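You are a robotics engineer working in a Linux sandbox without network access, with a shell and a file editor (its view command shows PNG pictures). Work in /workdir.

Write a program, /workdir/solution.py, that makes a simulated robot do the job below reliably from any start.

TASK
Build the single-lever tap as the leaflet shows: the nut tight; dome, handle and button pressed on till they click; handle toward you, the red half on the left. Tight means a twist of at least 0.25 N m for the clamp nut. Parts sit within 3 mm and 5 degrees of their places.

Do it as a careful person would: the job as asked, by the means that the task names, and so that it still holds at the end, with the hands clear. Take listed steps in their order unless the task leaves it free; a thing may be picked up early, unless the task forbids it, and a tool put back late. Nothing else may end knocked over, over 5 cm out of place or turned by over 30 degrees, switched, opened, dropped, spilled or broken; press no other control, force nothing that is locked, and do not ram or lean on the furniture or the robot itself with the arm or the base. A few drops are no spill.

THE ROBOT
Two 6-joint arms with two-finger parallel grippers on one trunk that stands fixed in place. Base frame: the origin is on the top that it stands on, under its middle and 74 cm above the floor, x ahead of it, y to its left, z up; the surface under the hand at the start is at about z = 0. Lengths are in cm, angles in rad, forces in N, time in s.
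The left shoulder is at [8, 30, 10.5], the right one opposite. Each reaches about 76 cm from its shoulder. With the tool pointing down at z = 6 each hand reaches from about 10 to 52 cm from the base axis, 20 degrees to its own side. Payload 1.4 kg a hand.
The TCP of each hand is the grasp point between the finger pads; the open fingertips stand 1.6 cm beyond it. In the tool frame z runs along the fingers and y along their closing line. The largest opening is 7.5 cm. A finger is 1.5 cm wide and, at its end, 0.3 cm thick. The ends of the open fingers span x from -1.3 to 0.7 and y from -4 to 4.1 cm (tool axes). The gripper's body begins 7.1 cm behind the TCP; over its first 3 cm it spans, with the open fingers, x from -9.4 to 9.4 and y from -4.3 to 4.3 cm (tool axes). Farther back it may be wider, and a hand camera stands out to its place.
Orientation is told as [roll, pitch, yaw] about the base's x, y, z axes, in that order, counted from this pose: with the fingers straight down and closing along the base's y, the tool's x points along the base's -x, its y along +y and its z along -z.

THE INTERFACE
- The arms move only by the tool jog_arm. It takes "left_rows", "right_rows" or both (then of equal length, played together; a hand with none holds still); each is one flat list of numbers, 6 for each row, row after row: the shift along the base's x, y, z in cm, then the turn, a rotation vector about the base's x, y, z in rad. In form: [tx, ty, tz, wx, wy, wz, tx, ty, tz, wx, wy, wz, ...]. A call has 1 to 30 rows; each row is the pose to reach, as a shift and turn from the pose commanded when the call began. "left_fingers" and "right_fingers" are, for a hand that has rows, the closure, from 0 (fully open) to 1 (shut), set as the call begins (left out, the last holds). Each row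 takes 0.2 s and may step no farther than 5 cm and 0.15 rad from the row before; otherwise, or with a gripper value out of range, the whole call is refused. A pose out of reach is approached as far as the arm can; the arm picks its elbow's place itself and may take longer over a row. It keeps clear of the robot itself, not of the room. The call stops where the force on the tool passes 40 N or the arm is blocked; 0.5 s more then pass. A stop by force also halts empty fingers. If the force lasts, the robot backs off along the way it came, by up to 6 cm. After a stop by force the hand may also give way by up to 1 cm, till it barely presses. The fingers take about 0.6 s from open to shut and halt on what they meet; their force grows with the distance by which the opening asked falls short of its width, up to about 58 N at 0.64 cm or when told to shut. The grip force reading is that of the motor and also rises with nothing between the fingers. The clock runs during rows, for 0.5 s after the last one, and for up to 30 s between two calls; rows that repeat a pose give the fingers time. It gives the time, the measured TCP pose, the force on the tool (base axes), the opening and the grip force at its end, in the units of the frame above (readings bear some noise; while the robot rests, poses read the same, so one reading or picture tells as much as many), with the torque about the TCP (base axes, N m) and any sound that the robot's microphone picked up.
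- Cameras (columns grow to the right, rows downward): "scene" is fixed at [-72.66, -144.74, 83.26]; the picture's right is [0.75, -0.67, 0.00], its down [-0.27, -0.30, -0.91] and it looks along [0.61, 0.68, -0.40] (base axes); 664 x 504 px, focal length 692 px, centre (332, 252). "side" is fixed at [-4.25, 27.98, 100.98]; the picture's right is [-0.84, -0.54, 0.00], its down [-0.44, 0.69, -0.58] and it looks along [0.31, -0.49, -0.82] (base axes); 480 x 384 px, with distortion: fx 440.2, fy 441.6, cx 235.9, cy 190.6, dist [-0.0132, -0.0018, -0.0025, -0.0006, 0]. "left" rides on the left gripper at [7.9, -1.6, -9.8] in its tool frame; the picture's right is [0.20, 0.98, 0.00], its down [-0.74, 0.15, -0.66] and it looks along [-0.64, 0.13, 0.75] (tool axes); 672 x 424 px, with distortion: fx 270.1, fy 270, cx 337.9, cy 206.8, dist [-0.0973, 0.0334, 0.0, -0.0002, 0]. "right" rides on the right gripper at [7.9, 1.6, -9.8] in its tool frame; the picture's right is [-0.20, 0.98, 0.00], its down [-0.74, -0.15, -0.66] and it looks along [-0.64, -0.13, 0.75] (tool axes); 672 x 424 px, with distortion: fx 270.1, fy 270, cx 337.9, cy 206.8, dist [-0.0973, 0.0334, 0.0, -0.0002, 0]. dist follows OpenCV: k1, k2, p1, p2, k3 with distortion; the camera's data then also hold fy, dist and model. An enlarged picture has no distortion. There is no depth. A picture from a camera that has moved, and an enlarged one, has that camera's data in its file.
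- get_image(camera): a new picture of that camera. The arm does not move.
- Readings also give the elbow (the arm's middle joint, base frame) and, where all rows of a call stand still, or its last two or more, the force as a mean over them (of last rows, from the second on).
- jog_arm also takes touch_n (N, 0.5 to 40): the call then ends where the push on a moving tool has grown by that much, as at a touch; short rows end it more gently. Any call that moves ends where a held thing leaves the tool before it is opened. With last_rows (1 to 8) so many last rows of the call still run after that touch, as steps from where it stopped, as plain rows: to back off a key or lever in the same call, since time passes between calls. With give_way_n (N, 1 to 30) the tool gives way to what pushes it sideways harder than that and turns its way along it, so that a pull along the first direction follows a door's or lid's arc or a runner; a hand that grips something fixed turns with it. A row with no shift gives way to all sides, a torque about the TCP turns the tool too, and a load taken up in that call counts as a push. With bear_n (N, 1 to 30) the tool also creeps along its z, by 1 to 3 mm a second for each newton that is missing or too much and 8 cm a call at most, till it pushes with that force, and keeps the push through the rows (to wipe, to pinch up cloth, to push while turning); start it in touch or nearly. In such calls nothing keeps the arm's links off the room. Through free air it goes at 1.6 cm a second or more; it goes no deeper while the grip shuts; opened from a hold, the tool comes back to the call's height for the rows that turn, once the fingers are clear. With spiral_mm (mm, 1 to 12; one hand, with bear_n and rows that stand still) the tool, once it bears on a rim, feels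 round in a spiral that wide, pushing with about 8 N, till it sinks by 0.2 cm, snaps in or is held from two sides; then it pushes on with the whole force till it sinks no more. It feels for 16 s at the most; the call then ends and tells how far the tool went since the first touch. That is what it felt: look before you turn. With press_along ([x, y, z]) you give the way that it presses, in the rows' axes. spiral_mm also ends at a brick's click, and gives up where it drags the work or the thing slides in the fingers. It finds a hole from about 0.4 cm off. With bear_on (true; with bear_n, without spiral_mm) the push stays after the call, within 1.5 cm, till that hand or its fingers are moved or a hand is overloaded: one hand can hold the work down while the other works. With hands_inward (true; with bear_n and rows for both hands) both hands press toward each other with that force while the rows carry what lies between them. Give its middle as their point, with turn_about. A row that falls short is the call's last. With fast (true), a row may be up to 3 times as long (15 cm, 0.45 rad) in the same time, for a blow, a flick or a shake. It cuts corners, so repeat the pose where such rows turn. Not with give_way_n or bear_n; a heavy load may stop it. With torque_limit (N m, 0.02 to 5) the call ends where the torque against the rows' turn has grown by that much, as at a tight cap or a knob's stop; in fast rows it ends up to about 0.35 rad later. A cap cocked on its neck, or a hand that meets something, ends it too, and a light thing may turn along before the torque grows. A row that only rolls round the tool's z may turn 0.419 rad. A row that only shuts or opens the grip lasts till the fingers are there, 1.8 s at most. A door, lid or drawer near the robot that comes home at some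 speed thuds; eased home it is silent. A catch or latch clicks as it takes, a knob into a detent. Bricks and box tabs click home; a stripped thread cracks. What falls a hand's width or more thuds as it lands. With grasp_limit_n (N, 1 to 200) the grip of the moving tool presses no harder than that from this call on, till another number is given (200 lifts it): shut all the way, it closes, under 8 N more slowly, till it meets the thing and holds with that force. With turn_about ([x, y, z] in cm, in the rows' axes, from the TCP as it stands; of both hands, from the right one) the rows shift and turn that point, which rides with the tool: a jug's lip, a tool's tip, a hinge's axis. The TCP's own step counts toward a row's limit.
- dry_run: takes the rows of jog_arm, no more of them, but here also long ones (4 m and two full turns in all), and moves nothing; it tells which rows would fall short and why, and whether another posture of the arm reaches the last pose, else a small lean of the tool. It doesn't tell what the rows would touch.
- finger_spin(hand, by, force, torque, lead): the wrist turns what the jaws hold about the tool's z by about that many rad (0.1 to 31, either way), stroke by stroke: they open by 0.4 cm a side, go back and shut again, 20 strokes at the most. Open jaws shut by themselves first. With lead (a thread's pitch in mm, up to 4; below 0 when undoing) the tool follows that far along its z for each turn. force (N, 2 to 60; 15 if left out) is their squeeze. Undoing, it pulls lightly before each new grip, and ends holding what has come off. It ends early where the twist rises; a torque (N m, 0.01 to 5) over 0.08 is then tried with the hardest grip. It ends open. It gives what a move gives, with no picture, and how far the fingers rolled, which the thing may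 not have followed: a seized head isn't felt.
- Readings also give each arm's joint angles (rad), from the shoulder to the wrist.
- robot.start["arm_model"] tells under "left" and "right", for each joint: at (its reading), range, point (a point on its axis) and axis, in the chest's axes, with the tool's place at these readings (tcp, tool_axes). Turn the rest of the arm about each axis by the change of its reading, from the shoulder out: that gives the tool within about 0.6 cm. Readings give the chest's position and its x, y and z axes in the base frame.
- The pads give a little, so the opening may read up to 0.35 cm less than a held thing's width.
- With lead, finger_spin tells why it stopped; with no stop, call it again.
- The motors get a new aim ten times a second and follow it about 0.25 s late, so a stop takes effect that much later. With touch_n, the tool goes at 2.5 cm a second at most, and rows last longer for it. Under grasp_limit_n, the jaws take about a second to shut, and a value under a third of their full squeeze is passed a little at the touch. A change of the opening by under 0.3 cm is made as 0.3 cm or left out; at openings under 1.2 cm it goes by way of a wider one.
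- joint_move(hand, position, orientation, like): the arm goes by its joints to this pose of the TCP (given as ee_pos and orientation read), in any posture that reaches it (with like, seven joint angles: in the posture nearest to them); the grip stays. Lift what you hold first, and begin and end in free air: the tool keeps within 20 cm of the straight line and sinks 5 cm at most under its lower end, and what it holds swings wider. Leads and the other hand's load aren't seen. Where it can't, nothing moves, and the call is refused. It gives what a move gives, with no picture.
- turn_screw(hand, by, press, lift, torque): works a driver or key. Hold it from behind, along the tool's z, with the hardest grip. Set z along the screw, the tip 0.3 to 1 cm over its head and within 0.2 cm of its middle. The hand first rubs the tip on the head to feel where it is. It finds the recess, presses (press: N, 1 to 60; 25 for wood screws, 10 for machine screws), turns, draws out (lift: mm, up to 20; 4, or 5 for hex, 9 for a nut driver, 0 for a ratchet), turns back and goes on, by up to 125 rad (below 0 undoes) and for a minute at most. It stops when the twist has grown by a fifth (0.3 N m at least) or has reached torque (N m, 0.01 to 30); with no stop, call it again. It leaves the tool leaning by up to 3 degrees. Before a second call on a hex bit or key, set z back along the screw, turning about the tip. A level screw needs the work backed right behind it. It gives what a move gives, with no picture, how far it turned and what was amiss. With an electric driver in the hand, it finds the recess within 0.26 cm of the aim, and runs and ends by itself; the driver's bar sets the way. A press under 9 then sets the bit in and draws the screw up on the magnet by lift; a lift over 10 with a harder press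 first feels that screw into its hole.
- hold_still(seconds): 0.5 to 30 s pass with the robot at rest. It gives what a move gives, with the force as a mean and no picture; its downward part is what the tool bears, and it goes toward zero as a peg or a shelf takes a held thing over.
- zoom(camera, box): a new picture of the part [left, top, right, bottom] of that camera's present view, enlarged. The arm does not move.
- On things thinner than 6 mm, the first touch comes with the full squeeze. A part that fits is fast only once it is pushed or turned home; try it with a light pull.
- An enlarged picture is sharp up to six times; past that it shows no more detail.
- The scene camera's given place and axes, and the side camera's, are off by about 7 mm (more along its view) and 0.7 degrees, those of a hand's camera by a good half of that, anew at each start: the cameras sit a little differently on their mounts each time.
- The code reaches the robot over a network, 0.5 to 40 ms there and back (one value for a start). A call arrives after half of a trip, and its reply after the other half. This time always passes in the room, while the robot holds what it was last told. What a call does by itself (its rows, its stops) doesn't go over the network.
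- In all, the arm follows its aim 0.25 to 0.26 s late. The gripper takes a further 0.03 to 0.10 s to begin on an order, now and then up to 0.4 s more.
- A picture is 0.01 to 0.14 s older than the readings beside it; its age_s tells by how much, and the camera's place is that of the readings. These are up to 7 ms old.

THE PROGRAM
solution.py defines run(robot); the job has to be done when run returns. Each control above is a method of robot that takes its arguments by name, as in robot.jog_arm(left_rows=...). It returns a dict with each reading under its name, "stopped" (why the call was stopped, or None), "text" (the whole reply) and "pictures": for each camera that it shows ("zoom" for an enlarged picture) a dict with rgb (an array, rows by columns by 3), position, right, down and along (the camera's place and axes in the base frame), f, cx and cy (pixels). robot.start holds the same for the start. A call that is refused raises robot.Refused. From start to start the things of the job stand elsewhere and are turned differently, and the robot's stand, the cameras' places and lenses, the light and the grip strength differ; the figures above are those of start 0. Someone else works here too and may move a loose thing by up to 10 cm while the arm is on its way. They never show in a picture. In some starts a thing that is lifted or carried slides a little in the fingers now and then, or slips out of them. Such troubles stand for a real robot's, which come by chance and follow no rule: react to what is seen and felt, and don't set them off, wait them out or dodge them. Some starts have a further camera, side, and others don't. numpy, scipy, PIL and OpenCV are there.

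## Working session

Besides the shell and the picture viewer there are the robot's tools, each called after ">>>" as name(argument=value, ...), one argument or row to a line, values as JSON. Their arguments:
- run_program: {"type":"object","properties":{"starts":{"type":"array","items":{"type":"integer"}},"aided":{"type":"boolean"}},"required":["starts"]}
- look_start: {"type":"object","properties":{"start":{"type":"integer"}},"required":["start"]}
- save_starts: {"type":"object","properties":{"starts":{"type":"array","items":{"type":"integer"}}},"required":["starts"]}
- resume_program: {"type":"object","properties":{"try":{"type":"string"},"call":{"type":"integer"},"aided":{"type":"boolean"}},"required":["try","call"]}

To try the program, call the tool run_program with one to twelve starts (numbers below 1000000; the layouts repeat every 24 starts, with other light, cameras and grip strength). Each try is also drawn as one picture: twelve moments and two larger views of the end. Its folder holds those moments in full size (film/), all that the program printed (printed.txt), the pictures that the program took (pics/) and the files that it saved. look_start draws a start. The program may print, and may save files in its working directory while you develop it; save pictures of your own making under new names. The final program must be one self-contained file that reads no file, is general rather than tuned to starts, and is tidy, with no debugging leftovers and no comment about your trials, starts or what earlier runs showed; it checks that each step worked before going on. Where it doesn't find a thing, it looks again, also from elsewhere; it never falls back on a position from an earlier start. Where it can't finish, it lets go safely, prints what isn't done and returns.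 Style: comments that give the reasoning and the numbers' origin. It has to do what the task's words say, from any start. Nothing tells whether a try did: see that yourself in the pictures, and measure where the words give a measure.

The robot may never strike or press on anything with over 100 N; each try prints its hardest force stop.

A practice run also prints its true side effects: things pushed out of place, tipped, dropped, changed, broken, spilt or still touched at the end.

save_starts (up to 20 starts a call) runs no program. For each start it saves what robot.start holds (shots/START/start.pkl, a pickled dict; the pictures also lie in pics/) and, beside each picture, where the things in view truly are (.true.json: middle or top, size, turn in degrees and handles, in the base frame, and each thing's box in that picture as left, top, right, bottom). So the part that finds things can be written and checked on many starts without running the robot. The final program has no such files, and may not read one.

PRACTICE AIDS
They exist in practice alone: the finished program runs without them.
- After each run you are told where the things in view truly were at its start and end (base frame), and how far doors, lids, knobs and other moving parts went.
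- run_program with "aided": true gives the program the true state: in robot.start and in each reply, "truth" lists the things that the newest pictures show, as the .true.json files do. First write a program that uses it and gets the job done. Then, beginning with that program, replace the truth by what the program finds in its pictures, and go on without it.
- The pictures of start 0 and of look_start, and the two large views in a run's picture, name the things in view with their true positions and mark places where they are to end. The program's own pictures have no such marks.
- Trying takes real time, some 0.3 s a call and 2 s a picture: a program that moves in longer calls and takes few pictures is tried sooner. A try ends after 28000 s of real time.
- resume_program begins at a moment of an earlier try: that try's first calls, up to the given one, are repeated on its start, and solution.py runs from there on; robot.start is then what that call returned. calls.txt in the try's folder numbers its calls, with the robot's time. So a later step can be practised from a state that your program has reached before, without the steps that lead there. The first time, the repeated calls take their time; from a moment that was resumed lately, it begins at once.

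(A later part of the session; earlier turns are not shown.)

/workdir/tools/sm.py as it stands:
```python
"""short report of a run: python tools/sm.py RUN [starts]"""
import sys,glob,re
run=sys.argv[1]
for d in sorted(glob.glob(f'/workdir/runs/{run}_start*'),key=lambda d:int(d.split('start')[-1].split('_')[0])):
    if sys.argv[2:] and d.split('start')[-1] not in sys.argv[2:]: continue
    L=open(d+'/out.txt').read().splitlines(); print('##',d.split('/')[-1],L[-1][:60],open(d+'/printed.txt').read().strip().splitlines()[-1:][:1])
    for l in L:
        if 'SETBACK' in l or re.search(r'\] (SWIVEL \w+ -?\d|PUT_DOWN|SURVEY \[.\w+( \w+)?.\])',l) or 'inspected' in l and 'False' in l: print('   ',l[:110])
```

>>> run_program(
  starts=[2016,2017,2018,2021,2022,2023,2026,2027,2028,2029,2030,2036],
  aided=true,
)

```text
start 2016: the program ran to its end; ended at 946 s after 516 calls; force stops 0; side effects: none; picture: runs/042_start2016/film.png
truly, at the start (base frame, cm): base ring middle [28.4, -24.1, 0.6], turned -95.0 degrees; glide ring middle [18.0, 5.1, 1.8], turned -12.0 degrees; tap spout middle [48.3, 15.0, 2.0], turned 94.0 degrees; glide ring middle [16.1, -3.7, 1.8], turned -12.0 degrees; tap cartridge middle [57.5, -49.3, 3.0], turned 61.0 degrees; clamp nut middle [22.6, -35.9, 1.3], turned -31.0 degrees; dome cover middle [25.8, -64.2, 1.8], turned 6.0 degrees; tap handle middle [27.0, -46.1, 1.7], turned 131.0 degrees; red and blue button middle [41.3, -34.2, 0.5], turned -99.0 degrees; single-lever tap leaflet middle [60.0, -20.2, 13.3], turned -88.0 degrees; peg board middle [41.2, 4.9, 2.9], turned -96.0 degrees; ribbed board middle [17.0, 0.7, 0.8], turned -102.0 degrees
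truly, at the end (base frame, cm): base ring middle [37.0, -25.5, 2.3], turned -82.0 degrees; glide ring middle [37.0, -25.5, 8.4], turned -158.0 degrees; tap spout middle [29.4, -25.5, 7.7], turned -90.0 degrees; glide ring middle [37.0, -25.5, 3.1], turned -135.0 degrees; tap cartridge middle [36.8, -25.5, 11.0], turned -90.0 degrees; clamp nut middle [37.0, -25.5, 10.5], turned -75.0 degrees; dome cover middle [37.0, -25.5, 10.4], turned 82.0 degrees; tap handle middle [33.8, -25.5, 14.4], turned -91.0 degrees; red and blue button middle [36.9, -25.5, 15.2], turned -91.0 degrees
nut: the fingers didn't shut on the nut
The tap is built.

start 2017: the program ran to its end; ended at 896 s after 485 calls; force stops 0; side effects: none; picture: runs/042_start2017/film.png
truly, at the start (base frame, cm): base ring middle [22.2, 22.4, 0.6], turned -46.0 degrees; glide ring middle [24.4, 47.5, 1.8], turned -25.0 degrees; tap spout middle [48.9, 24.3, 2.6], turned 6.0 degrees; glide ring middle [20.6, 39.4, 1.8], turned -25.0 degrees; tap cartridge middle [47.5, -21.3, 3.0], turned 175.0 degrees; clamp nut middle [49.7, -0.3, 1.3], turned 81.0 degrees; dome cover middle [16.2, -2.0, 1.8], turned 102.0 degrees; tap handle middle [39.4, -5.4, 1.7], turned -14.0 degrees; red and blue button middle [44.6, 16.9, 0.5], turned 9.0 degrees; peg board middle [47.7, 47.8, 2.9], turned -102.0 degrees; ribbed board middle [22.5, 43.5, 0.8], turned -115.0 degrees; single-lever tap leaflet middle [65.8, 13.1, 13.3], turned -90.0 degrees
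truly, at the end (base frame, cm): base ring middle [37.0, 14.5, 2.3], turned -15.0 degrees; glide ring middle [36.9, 14.5, 3.1], turned -53.0 degrees; tap spout middle [29.4, 14.5, 7.7], turned -90.0 degrees; glide ring middle [36.9, 14.5, 8.3], turned -38.0 degrees; clamp nut middle [37.0, 14.5, 10.5], turned 68.0 degrees; dome cover middle [37.0, 14.5, 10.4], turned 150.0 degrees; tap handle middle [33.8, 14.5, 14.4], turned -90.0 degrees; red and blue button middle [36.9, 14.5, 15.2], turned -90.0 degrees; ribbed board middle [22.5, 43.5, 0.8], turned -115.0 degrees; peg board middle [47.7, 47.8, 2.9], turned -102.0 degrees
The tap is built.

start 2018: the program ran to its end; ended at 989 s after 534 calls; force stops 0; side effects: none; picture: runs/042_start2018/film.png
truly, at the start (base frame, cm): base ring middle [25.0, 32.8, 0.6], turned -165.0 degrees; glide ring middle [50.7, 51.9, 1.8], turned -25.0 degrees; tap spout middle [64.7, 36.3, 5.8], turned 145.0 degrees; glide ring middle [46.8, 43.8, 1.8], turned -25.0 degrees; tap cartridge middle [30.0, -9.3, 3.0], turned 42.0 degrees; clamp nut middle [38.3, 8.0, 1.3], turned -78.0 degrees; dome cover middle [21.2, 16.6, 1.8], turned 29.0 degrees; tap handle middle [50.3, 21.9, 1.7], turned -174.0 degrees; red and blue button middle [24.0, -0.9, 0.5], turned -22.0 degrees; ribbed board middle [48.7, 47.8, 0.8], turned -115.0 degrees; peg board middle [64.1, 35.4, 2.9], turned -125.0 degrees; single-lever tap leaflet middle [56.2, 0.8, 13.3], turned -137.0 degrees
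truly, at the end (base frame, cm): base ring middle [36.4, 19.4, 2.3], turned 137.0 degrees; glide ring middle [36.5, 19.4, 8.4], turned -58.0 degrees; tap spout middle [30.9, 24.7, 7.7], turned -134.0 degrees; glide ring middle [36.4, 19.4, 3.1], turned -44.0 degrees; tap cartridge middle [36.2, 19.6, 11.0], turned -136.0 degrees; clamp nut middle [36.4, 19.4, 10.5], turned -86.0 degrees; dome cover middle [36.4, 19.4, 10.4], turned 77.0 degrees; tap handle middle [34.2, 21.7, 14.4], turned -135.0 degrees; red and blue button middle [36.3, 19.5, 15.2], turned -136.0 degrees; ribbed board middle [48.7, 47.8, 0.8], turned -115.0 degrees; single-lever tap leaflet middle [56.2, 0.8, 13.3], turned -137.0 degrees
cartridge: the cartridge isn't where it was
The tap is built.

start 2021: the program ran to its end; ended at 916 s after 502 calls; force stops 0; side effects: none; picture: runs/042_start2021/film.png
truly, at the start (base frame, cm): base ring middle [25.4, -7.8, 0.6], turned -132.0 degrees; glide ring middle [18.1, 22.8, 1.8], turned -8.0 degrees; tap spout middle [55.9, 37.5, 2.0], turned 167.0 degrees; glide ring middle [16.8, 13.9, 1.8], turned -8.0 degrees; tap cartridge middle [37.3, -36.0, 3.0], turned 142.0 degrees; clamp nut middle [32.6, -22.1, 1.3], turned -57.0 degrees; dome cover middle [44.7, -20.9, 1.8], turned -33.0 degrees; tap handle middle [48.5, 5.2, 1.7], turned -58.0 degrees; red and blue button middle [31.3, -15.9, 0.5], turned -98.0 degrees; peg board middle [50.2, 25.4, 2.9], turned -90.0 degrees; ribbed board middle [17.5, 18.4, 0.8], turned -98.0 degrees; single-lever tap leaflet middle [66.4, -7.6, 13.3], turned -91.0 degrees
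truly, at the end (base frame, cm): base ring middle [37.0, -5.6, 2.3], turned -136.0 degrees; glide ring middle [37.0, -5.5, 8.4], turned -112.0 degrees; tap spout middle [29.4, -5.5, 7.7], turned -90.0 degrees; glide ring middle [37.0, -5.5, 3.1], turned -40.0 degrees; tap cartridge middle [36.8, -5.5, 11.0], turned -91.0 degrees; clamp nut middle [37.0, -5.5, 10.5], turned -51.0 degrees; dome cover middle [37.0, -5.5, 10.4], turned -6.0 degrees; tap handle middle [33.8, -5.4, 14.4], turned -91.0 degrees; red and blue button middle [36.9, -5.5, 15.2], turned -90.0 degrees; ribbed board middle [17.5, 18.3, 0.8], turned -98.0 degrees
The tap is built.

start 2022: the program ran to its end; ended at 856 s after 486 calls; force stops 0; side effects: none; picture: runs/042_start2022/film.png
truly, at the start (base frame, cm): base ring middle [26.6, 37.3, 0.6], turned 148.0 degrees; glide ring middle [33.1, 58.0, 1.8], turned -6.0 degrees; tap spout middle [21.1, 57.1, 2.6], turned -178.0 degrees; glide ring middle [32.1, 49.0, 1.8], turned -6.0 degrees; tap cartridge middle [14.4, 1.3, 3.0], turned 159.0 degrees; clamp nut middle [25.7, 19.0, 1.3], turned -61.0 degrees; dome cover middle [30.1, -10.7, 1.8], turned -155.0 degrees; tap handle middle [47.5, 21.8, 1.7], turned -73.0 degrees; red and blue button middle [41.6, -7.2, 0.5], turned 12.0 degrees; peg board middle [44.0, 54.5, 2.9], turned -90.0 degrees; ribbed board middle [32.6, 53.5, 0.8], turned -96.0 degrees; single-lever tap leaflet middle [66.2, 12.8, 13.3], turned -91.0 degrees
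truly, at the end (base frame, cm): base ring middle [37.0, 24.5, 2.3], turned 120.0 degrees; glide ring middle [37.0, 24.4, 8.3], turned -23.0 degrees; tap spout middle [29.4, 24.4, 7.7], turned -89.0 degrees; glide ring middle [37.0, 24.5, 3.1], turned -34.0 degrees; tap cartridge middle [36.8, 24.5, 11.0], turned -89.0 degrees; clamp nut middle [37.0, 24.5, 10.5], turned -20.0 degrees; dome cover middle [37.0, 24.5, 10.4], turned -115.0 degrees; tap handle middle [33.8, 24.5, 14.4], turned -91.0 degrees; red and blue button middle [36.9, 24.5, 15.2], turned -87.0 degrees; ribbed board middle [32.6, 53.5, 0.8], turned -96.0 degrees; peg board middle [44.0, 54.5, 2.9], turned -90.0 degrees
spout: the spout isn't where it was
spout: the spout isn't where it was
handle: the fingers didn't shut on the handle
The tap is built.

start 2023: the program ran to its end; ended at 985 s after 540 calls; force stops 0; side effects: none; picture: runs/042_start2023/film.png
truly, at the start (base frame, cm): base ring middle [2.3, -15.7, 0.6], turned -159.0 degrees; glide ring middle [11.8, -3.2, 1.8], turned 53.0 degrees; tap spout middle [23.8, -27.0, 2.6], turned -112.0 degrees; glide ring middle [19.1, -8.6, 1.8], turned 53.0 degrees; tap cartridge middle [50.5, -28.1, 3.0], turned -65.0 degrees; clamp nut middle [39.9, -43.7, 1.3], turned -60.0 degrees; dome cover middle [66.8, -51.8, 1.8], turned -165.0 degrees; tap handle middle [46.2, -58.3, 1.7], turned -59.0 degrees; red and blue button middle [42.0, -32.4, 0.5], turned 75.0 degrees; single-lever tap leaflet middle [55.9, -10.9, 13.3], turned -39.0 degrees; peg board middle [20.8, 6.0, 2.9], turned -45.0 degrees; ribbed board middle [15.5, -5.9, 0.8], turned -37.0 degrees
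truly, at the end (base frame, cm): base ring middle [37.1, -20.1, 2.3], turned 174.0 degrees; glide ring middle [37.1, -20.1, 8.4], turned 121.0 degrees; tap spout middle [31.7, -25.5, 7.7], turned -45.0 degrees; glide ring middle [37.1, -20.1, 3.1], turned 14.0 degrees; tap cartridge middle [37.0, -20.2, 11.0], turned -45.0 degrees; clamp nut middle [37.1, -20.2, 10.5], turned -46.0 degrees; dome cover middle [37.1, -20.2, 10.4], turned -137.0 degrees; tap handle middle [35.0, -22.4, 14.4], turned -44.0 degrees; red and blue button middle [37.1, -20.1, 15.2], turned -43.0 degrees; peg board middle [20.8, 6.0, 2.9], turned -45.0 degrees; ribbed board middle [15.5, -5.9, 0.8], turned -37.0 degrees
spout: stopped in row 9 (right hand): the held thing left the tool; the commanded pose is now the measured one
dome: stopped in row 5 (right hand): the arm was blocked; the commanded pose is now the measured one
The tap is built.

start 2026: the program ran to its end; ended at 785 s after 449 calls; force stops 0; side effects: none; picture: runs/042_start2026/film.png
truly, at the start (base frame, cm): base ring middle [18.5, 9.9, 0.6], turned 125.0 degrees; glide ring middle [28.7, 19.2, 1.8], turned 1.0 degrees; tap spout middle [48.9, 29.4, 3.2], turned -121.0 degrees; glide ring middle [28.8, 10.2, 1.8], turned 1.0 degrees; tap cartridge middle [23.2, -31.2, 3.0], turned 135.0 degrees; clamp nut middle [53.5, -35.9, 1.3], turned -8.0 degrees; dome cover middle [34.7, -31.1, 1.8], turned 92.0 degrees; tap handle middle [45.1, -14.5, 1.7], turned -17.0 degrees; red and blue button middle [28.2, -14.8, 0.5], turned -109.0 degrees; peg board middle [42.3, 31.6, 2.9], turned -105.0 degrees; ribbed board middle [28.7, 14.7, 0.8], turned -89.0 degrees; single-lever tap leaflet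 middle [63.3, -4.2, 13.3], turned -85.0 degrees
truly, at the end (base frame, cm): base ring middle [37.0, -5.5, 2.3], turned 90.0 degrees; glide ring middle [37.0, -5.5, 8.4], turned -15.0 degrees; tap spout middle [29.4, -5.4, 7.7], turned -91.0 degrees; glide ring middle [37.0, -5.6, 3.1], turned 15.0 degrees; tap cartridge middle [36.8, -5.5, 11.0], turned -90.0 degrees; clamp nut middle [37.0, -5.5, 10.5], turned 27.0 degrees; dome cover middle [37.0, -5.5, 10.4], turned 135.0 degrees; tap handle middle [33.9, -5.5, 14.4], turned -90.0 degrees; red and blue button middle [37.0, -5.5, 15.2], turned -90.0 degrees; peg board middle [42.3, 31.6, 2.9], turned -105.0 degrees; ribbed board middle [28.7, 14.7, 0.8], turned -89.0 degrees
The tap is built.

start 2027: the program ran to its end; ended at 954 s after 512 calls; force stops 0; side effects: none; picture: runs/042_start2027/film.png
truly, at the start (base frame, cm): base ring middle [33.1, 23.6, 0.6], turned -166.0 degrees; glide ring middle [23.4, 9.3, 1.8], turned -3.0 degrees; tap spout middle [45.3, 9.1, 5.8], turned -180.0 degrees; glide ring middle [22.9, 0.3, 1.8], turned -3.0 degrees; tap cartridge middle [24.1, -11.1, 3.0], turned -106.0 degrees; clamp nut middle [17.3, -20.9, 1.3], turned 121.0 degrees; dome cover middle [35.3, -47.1, 1.8], turned 104.0 degrees; tap handle middle [36.4, -32.2, 1.7], turned -29.0 degrees; red and blue button middle [25.3, -30.8, 0.5], turned -167.0 degrees; single-lever tap leaflet middle [58.7, -26.6, 13.3], turned -96.0 degrees; peg board middle [45.3, 8.0, 2.9], turned -90.0 degrees; ribbed board middle [23.1, 4.8, 0.8], turned -93.0 degrees
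truly, at the end (base frame, cm): base ring middle [37.0, -15.5, 2.3], turned 150.0 degrees; glide ring middle [37.0, -15.5, 8.4], turned -5.0 degrees; tap spout middle [29.4, -15.5, 7.7], turned -90.0 degrees; glide ring middle [37.0, -15.4, 3.1], turned 6.0 degrees; tap cartridge middle [36.8, -15.5, 11.0], turned -90.0 degrees; clamp nut middle [37.0, -15.5, 10.5], turned 34.0 degrees; dome cover middle [37.0, -15.5, 10.4], turned 165.0 degrees; tap handle middle [33.9, -15.5, 14.4], turned -90.0 degrees; red and blue button middle [37.0, -15.5, 15.2], turned -90.0 degrees
The tap is built.

start 2028: the program ran to its end; ended at 1037 s after 549 calls; force stops 0; side effects: none; picture: runs/042_start2028/film.png
truly, at the start (base frame, cm): base ring middle [38.6, 9.8, 0.6], turned 22.0 degrees; glide ring middle [56.9, 45.9, 1.8], turned -54.0 degrees; tap spout middle [33.5, 27.9, 2.2], turned 151.0 degrees; glide ring middle [49.6, 40.5, 1.8], turned -54.0 degrees; tap cartridge middle [46.7, 11.5, 3.0], turned -134.0 degrees; clamp nut middle [22.8, -1.8, 1.3], turned -147.0 degrees; dome cover middle [9.9, -7.2, 1.8], turned -45.0 degrees; tap handle middle [16.4, 15.4, 1.7], turned -69.0 degrees; red and blue button middle [11.6, 3.0, 0.5], turned 157.0 degrees; ribbed board middle [53.2, 43.2, 0.8], turned -144.0 degrees; peg board middle [62.6, 35.7, 2.9], turned -135.0 degrees; single-lever tap leaflet middle [64.1, 5.6, 13.3], turned -135.0 degrees
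truly, at the end (base frame, cm): base ring middle [36.4, 19.4, 2.3], turned 45.0 degrees; glide ring middle [36.5, 19.4, 8.3], turned -52.0 degrees; tap spout middle [31.0, 24.8, 7.7], turned -135.0 degrees; glide ring middle [36.4, 19.4, 3.1], turned -39.0 degrees; tap cartridge middle [36.3, 19.5, 11.0], turned -136.0 degrees; clamp nut middle [36.4, 19.4, 10.5], turned -121.0 degrees; dome cover middle [36.4, 19.4, 10.4], turned -68.0 degrees; tap handle middle [34.2, 21.6, 14.4], turned -135.0 degrees; red and blue button middle [36.4, 19.4, 15.2], turned -135.0 degrees; ribbed board middle [53.2, 43.2, 0.8], turned -144.0 degrees
spout: no hand can get at the spout
spout: no hand can get at the spout
spout: stopped in row 8 (left hand): the held thing left the tool; the commanded pose is now the measured one
spout: no hand can get at the spout
spout: no hand can get at the spout
spout: no hand can get at the spout
The tap is built.

start 2029: the program ran to its end; ended at 917 s after 507 calls; force stops 0; side effects: none; picture: runs/042_start2029/film.png
truly, at the start (base frame, cm): base ring middle [25.7, 3.9, 0.6], turned -47.0 degrees; glide ring middle [30.3, 33.1, 1.8], turned 17.0 degrees; tap spout middle [48.9, 32.2, 3.2], turned -137.0 degrees; glide ring middle [33.0, 24.5, 1.8], turned 17.0 degrees; tap cartridge middle [22.8, -5.7, 3.0], turned -179.0 degrees; clamp nut middle [32.5, -22.0, 1.3], turned -135.0 degrees; dome cover middle [23.9, -13.0, 1.8], turned 47.0 degrees; tap handle middle [43.1, -20.5, 1.7], turned -4.0 degrees; red and blue button middle [34.5, -33.3, 0.5], turned -24.0 degrees; peg board middle [44.4, 28.0, 2.9], turned -87.0 degrees; ribbed board middle [31.6, 28.8, 0.8], turned -73.0 degrees; single-lever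 tap leaflet middle [61.1, -15.9, 13.3], turned -98.0 degrees
truly, at the end (base frame, cm): base ring middle [36.9, -5.5, 2.3], turned -68.0 degrees; glide ring middle [36.9, -5.5, 8.4], turned -37.0 degrees; tap spout middle [29.4, -5.6, 7.7], turned -89.0 degrees; glide ring middle [37.0, -5.5, 3.1], turned -28.0 degrees; tap cartridge middle [36.8, -5.5, 11.0], turned -90.0 degrees; clamp nut middle [37.0, -5.5, 10.5], turned -126.0 degrees; dome cover middle [37.0, -5.5, 10.4], turned -14.0 degrees; tap handle middle [33.8, -5.6, 14.4], turned -90.0 degrees; red and blue button middle [36.9, -5.5, 15.2], turned -89.0 degrees; ribbed board middle [31.6, 28.8, 0.8], turned -73.0 degrees; peg board middle [44.4, 28.0, 2.9], turned -87.0 degrees
The tap is built.

start 2030: the program ran to its end; ended at 980 s after 519 calls; force stops 0; side effects: none; picture: runs/042_start2030/film.png
truly, at the start (base frame, cm): base ring middle [20.5, -16.8, 0.6], turned 155.0 degrees; glide ring middle [14.6, 18.8, 1.8], turned -31.0 degrees; tap spout middle [40.6, 25.7, 2.6], turned -132.0 degrees; glide ring middle [10.0, 11.0, 1.8], turned -31.0 degrees; tap cartridge middle [24.1, -37.1, 3.0], turned 39.0 degrees; clamp nut middle [45.6, -14.6, 1.3], turned 21.0 degrees; dome cover middle [37.9, -28.2, 1.8], turned 165.0 degrees; tap handle middle [54.0, -38.6, 1.7], turned 100.0 degrees; red and blue button middle [43.6, -45.4, 0.5], turned 15.0 degrees; peg board middle [39.5, 22.3, 2.9], turned -60.0 degrees; single-lever tap leaflet middle [61.4, -8.5, 13.3], turned -91.0 degrees; ribbed board middle [12.3, 14.9, 0.8], turned -121.0 degrees
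truly, at the end (base frame, cm): base ring middle [32.0, -10.5, 2.3], turned 165.0 degrees; glide ring middle [32.0, -10.6, 8.4], turned -136.0 degrees; tap spout middle [24.4, -10.4, 7.7], turned -91.0 degrees; glide ring middle [32.0, -10.5, 3.1], turned -135.0 degrees; tap cartridge middle [31.8, -10.5, 11.0], turned -90.0 degrees; clamp nut middle [32.0, -10.5, 10.5], turned 7.0 degrees; dome cover middle [32.0, -10.5, 10.4], turned -164.0 degrees; tap handle middle [28.8, -10.5, 14.4], turned -90.0 degrees; red and blue button middle [32.0, -10.5, 15.2], turned -90.0 degrees; ribbed board middle [12.3, 14.9, 0.8], turned -121.0 degrees; peg board middle [39.2, 22.2, 2.9], turned -59.0 degrees
The tap is built.

start 2036: the program ran to its end; ended at 811 s after 447 calls; force stops 0; side effects: none; picture: runs/042_start2036/film.png
truly, at the start (base frame, cm): base ring middle [24.3, 27.9, 0.6], turned 141.0 degrees; glide ring middle [45.3, 50.4, 1.8], turned -41.0 degrees; tap spout middle [60.3, 34.5, 5.8], turned 163.0 degrees; glide ring middle [39.5, 43.5, 1.8], turned -41.0 degrees; tap cartridge middle [19.5, -0.1, 3.0], turned 35.0 degrees; clamp nut middle [19.7, 20.1, 1.3], turned 139.0 degrees; dome cover middle [4.4, 10.3, 1.8], turned 47.0 degrees; tap handle middle [30.7, 2.0, 1.7], turned 0.0 degrees; red and blue button middle [25.2, 8.7, 0.5], turned 155.0 degrees; ribbed board middle [42.4, 46.9, 0.8], turned -131.0 degrees; peg board middle [60.0, 33.4, 2.9], turned -107.0 degrees; single-lever tap leaflet middle [55.3, -0.2, 13.3], turned -135.0 degrees
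truly, at the end (base frame, cm): base ring middle [36.4, 19.5, 2.3], turned 172.0 degrees; glide ring middle [36.4, 19.5, 8.3], turned -53.0 degrees; tap spout middle [31.0, 24.8, 7.7], turned -135.0 degrees; glide ring middle [36.4, 19.5, 3.1], turned -53.0 degrees; tap cartridge middle [36.2, 19.6, 11.0], turned -135.0 degrees; clamp nut middle [36.4, 19.4, 10.5], turned -170.0 degrees; dome cover middle [36.4, 19.4, 10.4], turned -98.0 degrees; tap handle middle [34.1, 21.7, 14.4], turned -135.0 degrees; red and blue button middle [36.4, 19.5, 15.2], turned -135.0 degrees; ribbed board middle [42.4, 46.9, 0.8], turned -131.0 degrees; single-lever tap leaflet middle [55.3, -0.2, 13.3], turned -135.0 degrees
The tap is built.
```

```bash
cd /workdir; python tools/sm.py 042 2028 | cut -c1-220 | head -120
```

```text
## 042_start2028 [549 1037s] END ['The tap is built.']
    [100 154s] SETBACK no hand can get at the spout
    [103 157s] SETBACK no hand can get at the spout
    [119 197s] SETBACK stopped in row 8 (left hand): the held thing left the tool; the commanded pose is now the m
    [120 198s] SURVEY ['spout']
    [126 207s] SETBACK no hand can get at the spout
    [129 210s] SETBACK no hand can get at the spout
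    [133 214s] SETBACK no hand can get at the spout
    [149 250s] PUT_DOWN spout
    [174 324s] PUT_DOWN spout
    [443 829s] PUT_DOWN dome
```

```bash
cd /workdir; cat src/h_plan.py
```

```text
# ------------------------------------------------------------ choosing grasps
class Part:
    """How a kind of part is held and how it goes on.

    width: across the grip. lows: heights over its underside for the fingertips' lowest corner.
    top: upper end of the gripped wall. entry: height of its underside over the table where the
    close fit begins. keyed: whether its turn matters. click: the push (N) at which it snaps home.
    """

    def __init__(self, width, lows, top, entry, keyed=False, click=0):
        self.width, self.lows, self.top, self.entry, self.keyed, self.click = width, lows, top, entry, keyed, click


PARTS = {
    "base ring": Part(5.8, (0.15,), 1.04, BODY_TOP),
    "glide ring": Part(5.5, (-0.3, 0.02), 0.36, BODY_TOP),
    "spout": Part(5.5, (2.0,), 4.7, BODY_TOP, keyed=True),
    "cartridge": Part(3.48, (2.62,), 3.4, BODY_TOP, keyed=True),
    "nut": Part(4.8, (0.7,), 2.55, 11.4),
    "dome": Part(5.5, (1.0,), 2.9, 11.9, click=25),
    "handle": Part(4.5, (0.35,), 1.7, 14.0, keyed=True, click=20),
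    "button": Part(2.0, (0.15,), 0.9, 15.2, keyed=True, click=8),
}


class Step:
    """A part's kind, the height of its underside when it is home, and the height to which it is led.

    A part that is screwed or clicks is `secured` once that has been felt or heard. The `whim` grows
    with each setback, and adds so much chance to the costs that other ways get tried.
    """

    def __init__(self, kind, seat, halt):
        self.kind, self.seat, self.halt, self.part = kind, seat, halt, PARTS[kind]
        self.thing, self.secured, self.whim = None, kind != "nut" and not self.part.click, 0.0

    def home(self, yaw=0.0):
        """The part's pose on the tap. The spout hangs in its play by the weight of its tube."""
        droop = pose(rot([0, 0.031, 0]), (-0.07, 0, 0)) if self.kind == "spout" else np.eye(4)
        return flat_pose(0, 0, self.seat, yaw) @ droop


# The leaflet's order. The rings slide the last bit by themselves, where the palm would meet the
# body's top or the fingertips the part below. The nut stops at its thread, the last three at their catches.
STEPS = [("base ring", 1.8, 3.0), ("glide ring", 2.9, 3.25), ("spout", 3.35, 3.3), ("glide ring", 8.14, 8.5),
         ("cartridge", 8.0, 8.0), ("nut", 9.2, 9.65), ("dome", 8.62, 8.8), ("handle", 12.7, 12.85),
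         ("button", 14.7, 14.8)]
# With this lean the wrist's centre is right over the fingertips: a push then hardly bends the wrist.
BEST_LEAN = 0.24
LEANS = (-0.3, -0.15, 0.0, 0.12, BEST_LEAN, 0.36, 0.48, 0.6, 0.72, 0.82, 0.91, 0.95)
HOVER = 5.0
# The fingers come this much wider than the part; the second figure is for where things stand close.
SPARES = (1.8, 0.9)
# With a ring any lower than this, the palm comes near the body's top.
LOWEST = 3.4
# What it costs to put a part down and take it anew, on the scale of pose_cost.
REGRASP = 2.0


def pad_grasp(point, R, depth):
    """The tool pose that puts the pads, `depth` behind the fingertips, on a point."""
    return pose(R, np.array(point) - R @ [0.05, 0, TIP - depth])


class Grasps:
    """The ways to hold a kind of part: tool poses in its axes, widths and costs.

    Those of one `style` differ only by a turn about the part's axis. Those of style -1 serve only
    to move the part about: to fetch it out of a corner, to stand it up or to swivel it.
    """

    def __init__(self, kind):
        part, rows, around = PARTS[kind], [], np.arange(24) * math.pi / 12
        for style, (low, lean) in enumerate(itertools.product(part.lows, LEANS)):
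            depth = min(0.7, (part.top - low) / 2)
            # A fingertip is 1.06 cm wide, so its lower corner hangs by half of that times the lean.
            height = low + depth * math.cos(lean) + 0.53 * abs(math.sin(lean))
            if height < part.top + 0.25:
                cost = (2.5 + 0.4 * part.click) * (lean - BEST_LEAN) ** 2 + 1.5 * (low != part.lows[0])
                rows += [(pad_grasp((0, 0, height), tool_pose(UP, a, lean)[:3, :3], depth), part.width, style, cost)
                         for a in around]
        if len(SOLIDS[kind]) > 1:
            free = Space(SOLIDS[kind][1:]).clearance(carried(np.array([r[0] for r in rows]), hand_balls(part.width)))
            rows = [row for row, clear in zip(rows, free) if clear > 0.3]
        if kind not in ("spout", "glide ring"):
            # From all round, for when it has fallen over.
            for lean, a in itertools.product(np.arange(-16, 16) * math.pi / 16, around):
                point = (0, 0, part.top / 2 + math.copysign(0.22, math.cos(lean)))
                rows.append((pad_grasp(point, tool_pose(UP, a, lean)[:3, :3], min(0.5, 0.3 * part.top)),
                             part.width, -1, 0.6))
        if kind.endswith("ring"):
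            # By the wall, which takes the least room. A flat finger in the bore adds 0.2 cm to its width.
            wall, depth = part.width / 2 - 1.95, 0.3 * part.top
            for side, lean, a in itertools.product((1, -1), (0, BEST_LEAN, 0.48), around):
                point = rot(a * UP) @ (0, side * (part.width - wall) / 2, 0.15 + depth + 0.53 * math.sin(lean))
                rows.append((pad_grasp(point, tool_pose(UP, a, lean)[:3, :3], depth), wall, -1, 0.4))
        if kind == "spout":
            # Across the tube: from above, aslant, and from a side for when it lies.
            # The farther from the centre of weight, the worse.
            ways = [(0, lean) for lean in (0, 0.3, 0.6, 0.9, 1.2)] + [
                (side * about, lean) for side in (1, -1) for about in (0.6, 0.8, 1.0, 1.3, 1.57, 1.85, 2.15, 2.45)
                for lean in (-0.3, 0, 0.3, 0.6, 0.85)]
            for x, heading, (about, lean) in itertools.product((6.0, 7.5, 9.0, 11.0, 13.0), (0, math.pi), ways):
                R = TUBE_AXES @ rot([about, 0, 0]) @ tool_pose(UP, heading, lean)[:3, :3]
                point = (x, 0, 2.25 + 0.49 * (x - 3.81))
                rows.append((pad_grasp(point, R, 0.6 - 0.3 * abs(lean) * (about != 0)), 2.1, -1, 0.4 * (x - 5)))
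        if kind == "handle":
            # Across the lever: its width, or its thickness for when it lies on a side.
            for x, heading, lean, side in itertools.product((4.2, 6.5), (0, math.pi), LEANS[::2], (0, 1, -1)):
                R = rot([side * math.pi / 2, 0, 0]) @ tool_pose(UP, heading, lean)[:3, :3]
                rows.append((LEVER @ pad_grasp((x, 0, 0), R, 0.5), 0.69 if side else 1.75, -1, 0.4 * (x - 3)))
        own = Space(SOLIDS[kind])
        rows = [row for row in rows
                if row[2] >= 0 or own.clearance(carried(row[0], hand_balls(row[1] + SPARES[1]))) > 0.25]
        self.G, self.width, self.style, self.cost = (np.array(column) for column in zip(*rows))


grasps_of = functools.cache(Grasps)


def over(arm, T, height):
    """Tool poses (..., 4, 4) raised by a height. Far out, the arm can rise only on an arc round its shoulder."""
    out, T = (T[..., :3, 3] - np.append(arm.kin.base, 0)) * (1, 1, 0), T.copy()
    T[..., :3, 3] += height * (UP - 0.25 * unit(out) * (np.linalg.norm(out, axis=-1, keepdims=True) > 62))
    return T


def pose_cost(arm, way, balls, space):
    """How hard it is for the tool to pass the poses along the first axis of `way`; inf if it can't."""
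    way = np.asarray(way)
    cost, ok = np.full(way.shape[1:-2], np.inf), way[0, ..., 2, 2] < -0.4
    q, margin = arm.reach(way[:, ok])
    # The tremor and the wind-up for a push need about 0.04 rad of each joint's range.
    cost[ok] = np.where(margin > 0.04, 0.1 / np.maximum(margin, 0.04) + 0.12 * q[..., 5] ** 2, np.inf).max(0)
    q, ok = q[:, np.isfinite(cost[ok])], np.isfinite(cost)
    # The balls hold about 0.2 cm of spare; to use that up is the last resort.
    gaps = np.min([room(arm, angles, balls, space) for angles in q], 0) if ok.any() else 0
    cost[ok] += np.where(gaps > -0.2, 0.25 / np.maximum(gaps, 0.18) + 25 * np.maximum(0.18 - gaps, 0), np.inf)
    return cost


def taking_costs(arm, kind, T, space, spare, heights=(0, 1.5, HOVER), thin=1):
    """For part poses (..., 4, 4) and each grasp the cost of going there, the fingers wider by `spare`."""
    grasps = grasps_of(kind)
    cost = np.empty(T.shape[:-2] + grasps.cost.shape)
    for width in set(grasps.width):
        these = grasps.width == width
        tool = T[..., None, :, :] @ grasps.G[these]
        cost[..., these] = pose_cost(arm, [over(arm, tool, height) for height in heights],
                                     hand_balls(min(width + spare, FULL_OPENING))[::thin], space)
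    return cost


def stack_top(cell, but=None):
    return max([BODY_TOP] + [T[2, 3] + shape_of(thing.kind).vertices[:, 2].max()
                             for thing, T in cell.stack.items() if thing.kind != "spout" and thing is not but])


def planning_space(cell, arm, but=None):
    return cell.space(arm, but, parked(cell.other(arm)))


class Plan:
    """The cheapest transfer of a thing, given for each arm and grasp the costs of taking it and of going on.

    With `targets`, poses in the tap's axes, the plan ends on the tap; without, on the table.
    """

    def __init__(self, cell, thing, taking, onward, targets=None):
        grasps, T, total = grasps_of(thing.kind), cell.pose_of(thing), taking + onward
        spare, a, number = np.unravel_index(total.argmin(), total.shape)
        self.thing, self.arm, self.cost = thing, cell.arms[a], total.min()
        if self.cost == math.inf:
            # The nearer hand may yet find a way by a closer look.
            self.arm = min(cell.arms, key=lambda arm: norm(arm.kin.base - T[:2, 3]))
        self.grasp, self.width = grasps.G[number], grasps.width[number]
        self.target = None if targets is None else targets[a, number]
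        self.opening = min(self.width + SPARES[spare], FULL_OPENING)


def reaching_costs(cell, thing, whim):
    """The cost of taking a thing, for each of the SPARES, arms and grasps.

    The fingers have to get round it, and must meet nothing else as they shut: a push on a rib would
    turn its board. An arm that has failed at it is shunned, most of all with a like grasp.
    """
    T = cell.pose_of(thing)
    wide = [[taking_costs(arm, thing.kind, T, planning_space(cell, arm), spare) for arm in cell.arms]
            for spare in SPARES]
    shut = [taking_costs(arm, thing.kind, T, planning_space(cell, arm, thing), 0, (0,)) for arm in cell.arms]
    cost = np.maximum(wide, shut) + np.reshape((0, 0.8), (2, 1, 1))
    for plan in thing.failures:
        unlike = np.linalg.norm((grasps_of(thing.kind).G - plan.grasp)[:, :3] * (1, 1, 1, 0.1), axis=(1, 2))
        cost[:, cell.arms.index(plan.arm)] += 1 + 2 * np.exp(-(unlike / 0.5) ** 2)
    return cost + whim * cell.chance.random(cost.shape[1:])


def turning_room(thing):
    """The nut needs room to be turned; 0.8 rad each way gives strokes of a quarter turn at least."""
    return (0, -0.8, 0.8) if thing.kind == "nut" else (0,)


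def pushing_cost(cell, arm, step):
    """Beyond 42 cm the arm is so soft that the wind-up for a hard push may count as a blockage."""
    return step.part.click * max(norm(cell.tap[:2, 3] - arm.kin.base) - 42, 0) / 100


def fitting_costs(cell, thing, step):
    """For each arm and grasp the cost of fitting the part with it, and the part's pose on the tap then."""
    grasps, balls = grasps_of(thing.kind), hand_balls(step.part.width + 0.8)
    G, style = grasps.G, grasps.style
    way = [cell.tap @ flat_pose(0, 0, z, turn) @ G for turn in turning_room(thing)
           for z in (max(LOWEST, step.seat), stack_top(cell, thing) + 1.5)]
    cost = np.array([pose_cost(arm, way, balls, planning_space(cell, arm, thing)) + pushing_cost(cell, arm, step)
                     for arm in cell.arms]) + np.where(style >= 0, grasps.cost, np.inf)
    best = np.tile(np.arange(len(G)), (2, 1))
    for s in () if step.part.keyed else set(style):
        # A round part goes on with whatever turn suits the arm best.
        best[:, style == s] = np.where(style == s, cost, np.inf).argmin(1)[:, None]
    return np.take_along_axis(cost, best, 1), pose(p=(0, 0, step.seat)) @ G[best] @ np.linalg.inv(G)


@functools.cache
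def releases(kind):
    """For each rest in SET_DOWN the poses over a spot from which a part settles in it, the level one
    first, and their costs.

    The hand leans by 0.8 rad at most, so a part may have to be let go tipped, or a little over the
    table. One that is upside down gets no farther than onto its side, and has to be taken once more.
    """
    middle, poses, costs = shape_of(kind, 24).middle, [], []
    sizes = (0.1, 0.2, 0.35, 0.5, 0.7, 1.35, 1.57, 1.8, 2.7)
    tips = [(0, 0)] + list(itertools.product(sizes, np.arange(24) * math.pi / 12))
    for rest, (size, a), drop in itertools.product(SET_DOWN[kind], tips, (0, 0.4, 0.8)):
        T = resting(kind, rot([size * math.cos(a), size * math.sin(a), 0]) @ rest[:3, :3])
        poses.append(shifted(T, drop * UP - apply(T, middle) * (1, 1, 0)))
        costs.append(4 * size + 2 * drop + 3 * abs(apply(poses[-1] - rest, middle)[2]) + 10 * (size > 1))
    return np.reshape(poses, (len(SET_DOWN[kind]), -1, 4, 4)), np.reshape(costs, (len(SET_DOWN[kind]), -1))


@functools.cache
def tipping_costs(kind):
    """For each rest in SET_DOWN and each grasp the cost of the best release that keeps the hand over the table."""
    grasps = grasps_of(kind)
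    hands = np.array([carried(G, hand_balls(width + 1)) for G, width in zip(grasps.G, grasps.width)])
    return np.array([np.min([np.where((apply(T, hands[..., :3])[..., 2] - hands[..., 3]).min(1) > 0.1, cost, np.inf)
                             for T, cost in zip(*of_rest)], 0) for of_rest in zip(*releases(kind))])


def free_places(cell, thing):
    """Eight free spots between the things, where there surely is table, each with twelve turns."""
    bases = np.array([arm.kin.base for arm in cell.arms])
    hull = cv2.convexHull(np.float32([*bases, *(T[:2, 3] for _, T in cell.standing())]))
    spots = np.array([(x, y, 0.5) for x in range(0, 70, 2) for y in range(-70, 71, 2)
                      if cv2.pointPolygonTest(hull, (x, y), True) > -2])
    reach = np.linalg.norm(spots[:, None, :2] - bases, axis=2)
    # Wide gaps are best, and about 38 cm from an arm's foot, or from both; close to the robot is worst.
    worth = np.minimum(cell.space(but=thing).distance(spots) - shape_of(thing.kind, 24).radius, 6)
    worth -= 0.3 * np.abs(reach - 38).min(1) + 0.08 * np.maximum(reach.max(1) - 45, 0)
    worth -= np.maximum(24 - reach.min(1), 0) + np.maximum(20 - spots[:, 0], 0) * (np.abs(spots[:, 1]) < 30)
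    places = []
    for _ in range(8):
        spot = spots[worth.argmax()]
        worth[np.linalg.norm(spots - spot, axis=1) < 7] = -np.inf
        places += [flat_pose(*spot[:2], 0, turn) for turn in np.arange(12) * math.pi / 6]
    return np.array(places)


class Detour:
    """The ways of a part onto the tap by the table, with up to three new grips.

    `lying` is the cost of the rest of the way for each rest in SET_DOWN and each of the `places`,
    `holding` that for each arm and grasp with which the part is first brought to one of them.
    """

    def __init__(self, cell, thing, step):
        kind, grasps = thing.kind, grasps_of(thing.kind)
        self.places, space = free_places(cell, thing), cell.space(but=thing)
        poses = self.places @ releases(kind)[0][:, :1]
        self.free = np.array([space.clearance(carried(T, part_balls(kind, np.eye(4)))) > 1.5 for T in poses])
        # At a free spot every third ball of the hand tells enough; the part itself is in no grasp's way.
        there = np.array([[taking_costs(arm, kind, T, planning_space(cell, arm, thing), SPARES[1], (0, HOVER), 3)
                           for T in poses] for arm in cell.arms]) + np.where(self.free, 0, np.inf)[..., None]
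        direct, self.holding = fitting_costs(cell, thing, step)[0], np.inf
        for _ in range(3):
            self.lying = (there + np.minimum(direct, self.holding)[:, None, None]).min((0, 3))
            level = there + self.lying[..., None]
            # For a tipped release the arm's reach is only supposed, so it counts as one more grip.
            tipped = level.min((2, 3))[..., None] + tipping_costs(kind) + REGRASP
            self.holding = (np.minimum(level.min(2), tipped).min(1) + REGRASP
                            + np.where(grasps.style < 0, grasps.cost, grasps.cost / 3))


def under_spout(cell, thing):
    """Whether a loose part would meet the spout as it is lifted."""
    spout = next(other for other in cell.things if other.kind == "spout")
    if thing is spout or spout.T is None:
        return False
    way = np.concatenate([part_balls(thing.kind, shifted(thing.T, rise * UP)) for rise in (1.5, 3, HOVER)])
    return Space(solids_at("spout", cell.pose_of(spout))).clearance(way) < 0


def plan_fitting(cell, thing, step):
    """The way of a loose part onto the tap: straight, or first to where it can be taken better."""
    taking = reaching_costs(cell, thing, step.whim) + 5 * under_spout(cell, thing)
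    direct, targets = fitting_costs(cell, thing, step)
    plans = [Plan(cell, thing, taking, direct, targets)]
    if plans[0].cost > taking.min() + direct.min() + REGRASP + 1:
        plans.append(Plan(cell, thing, taking, Detour(cell, thing, step).holding))
    return min(plans, key=lambda plan: plan.cost)


def plan_on_tap(cell, step, target, swivel):
    """A grasp for a part that is on the tap, to swivel it or else to push it on to the target."""
    thing, grasps = step.thing, grasps_of(step.kind)
    lowest = shifted(target, max(LOWEST - target[2, 3], 0) * UP)
    way = np.array([cell.tap @ flat_pose(0, 0, 0, turn) @ blend(cell.stack[thing], lowest, share)
                    for share in (0.5, 1) for turn in turning_room(thing)])
    onward = np.array([taking_costs(arm, step.kind, way, planning_space(cell, arm, thing), SPARES[1]).max(0)
                       + pushing_cost(cell, arm, step) for arm in cell.arms])
    onward += np.where(grasps.style < 0, 0 if swivel else np.inf, grasps.cost)
    return Plan(cell, thing, reaching_costs(cell, thing, step.whim), onward,
                np.broadcast_to(target, onward.shape + (4, 4)))
```

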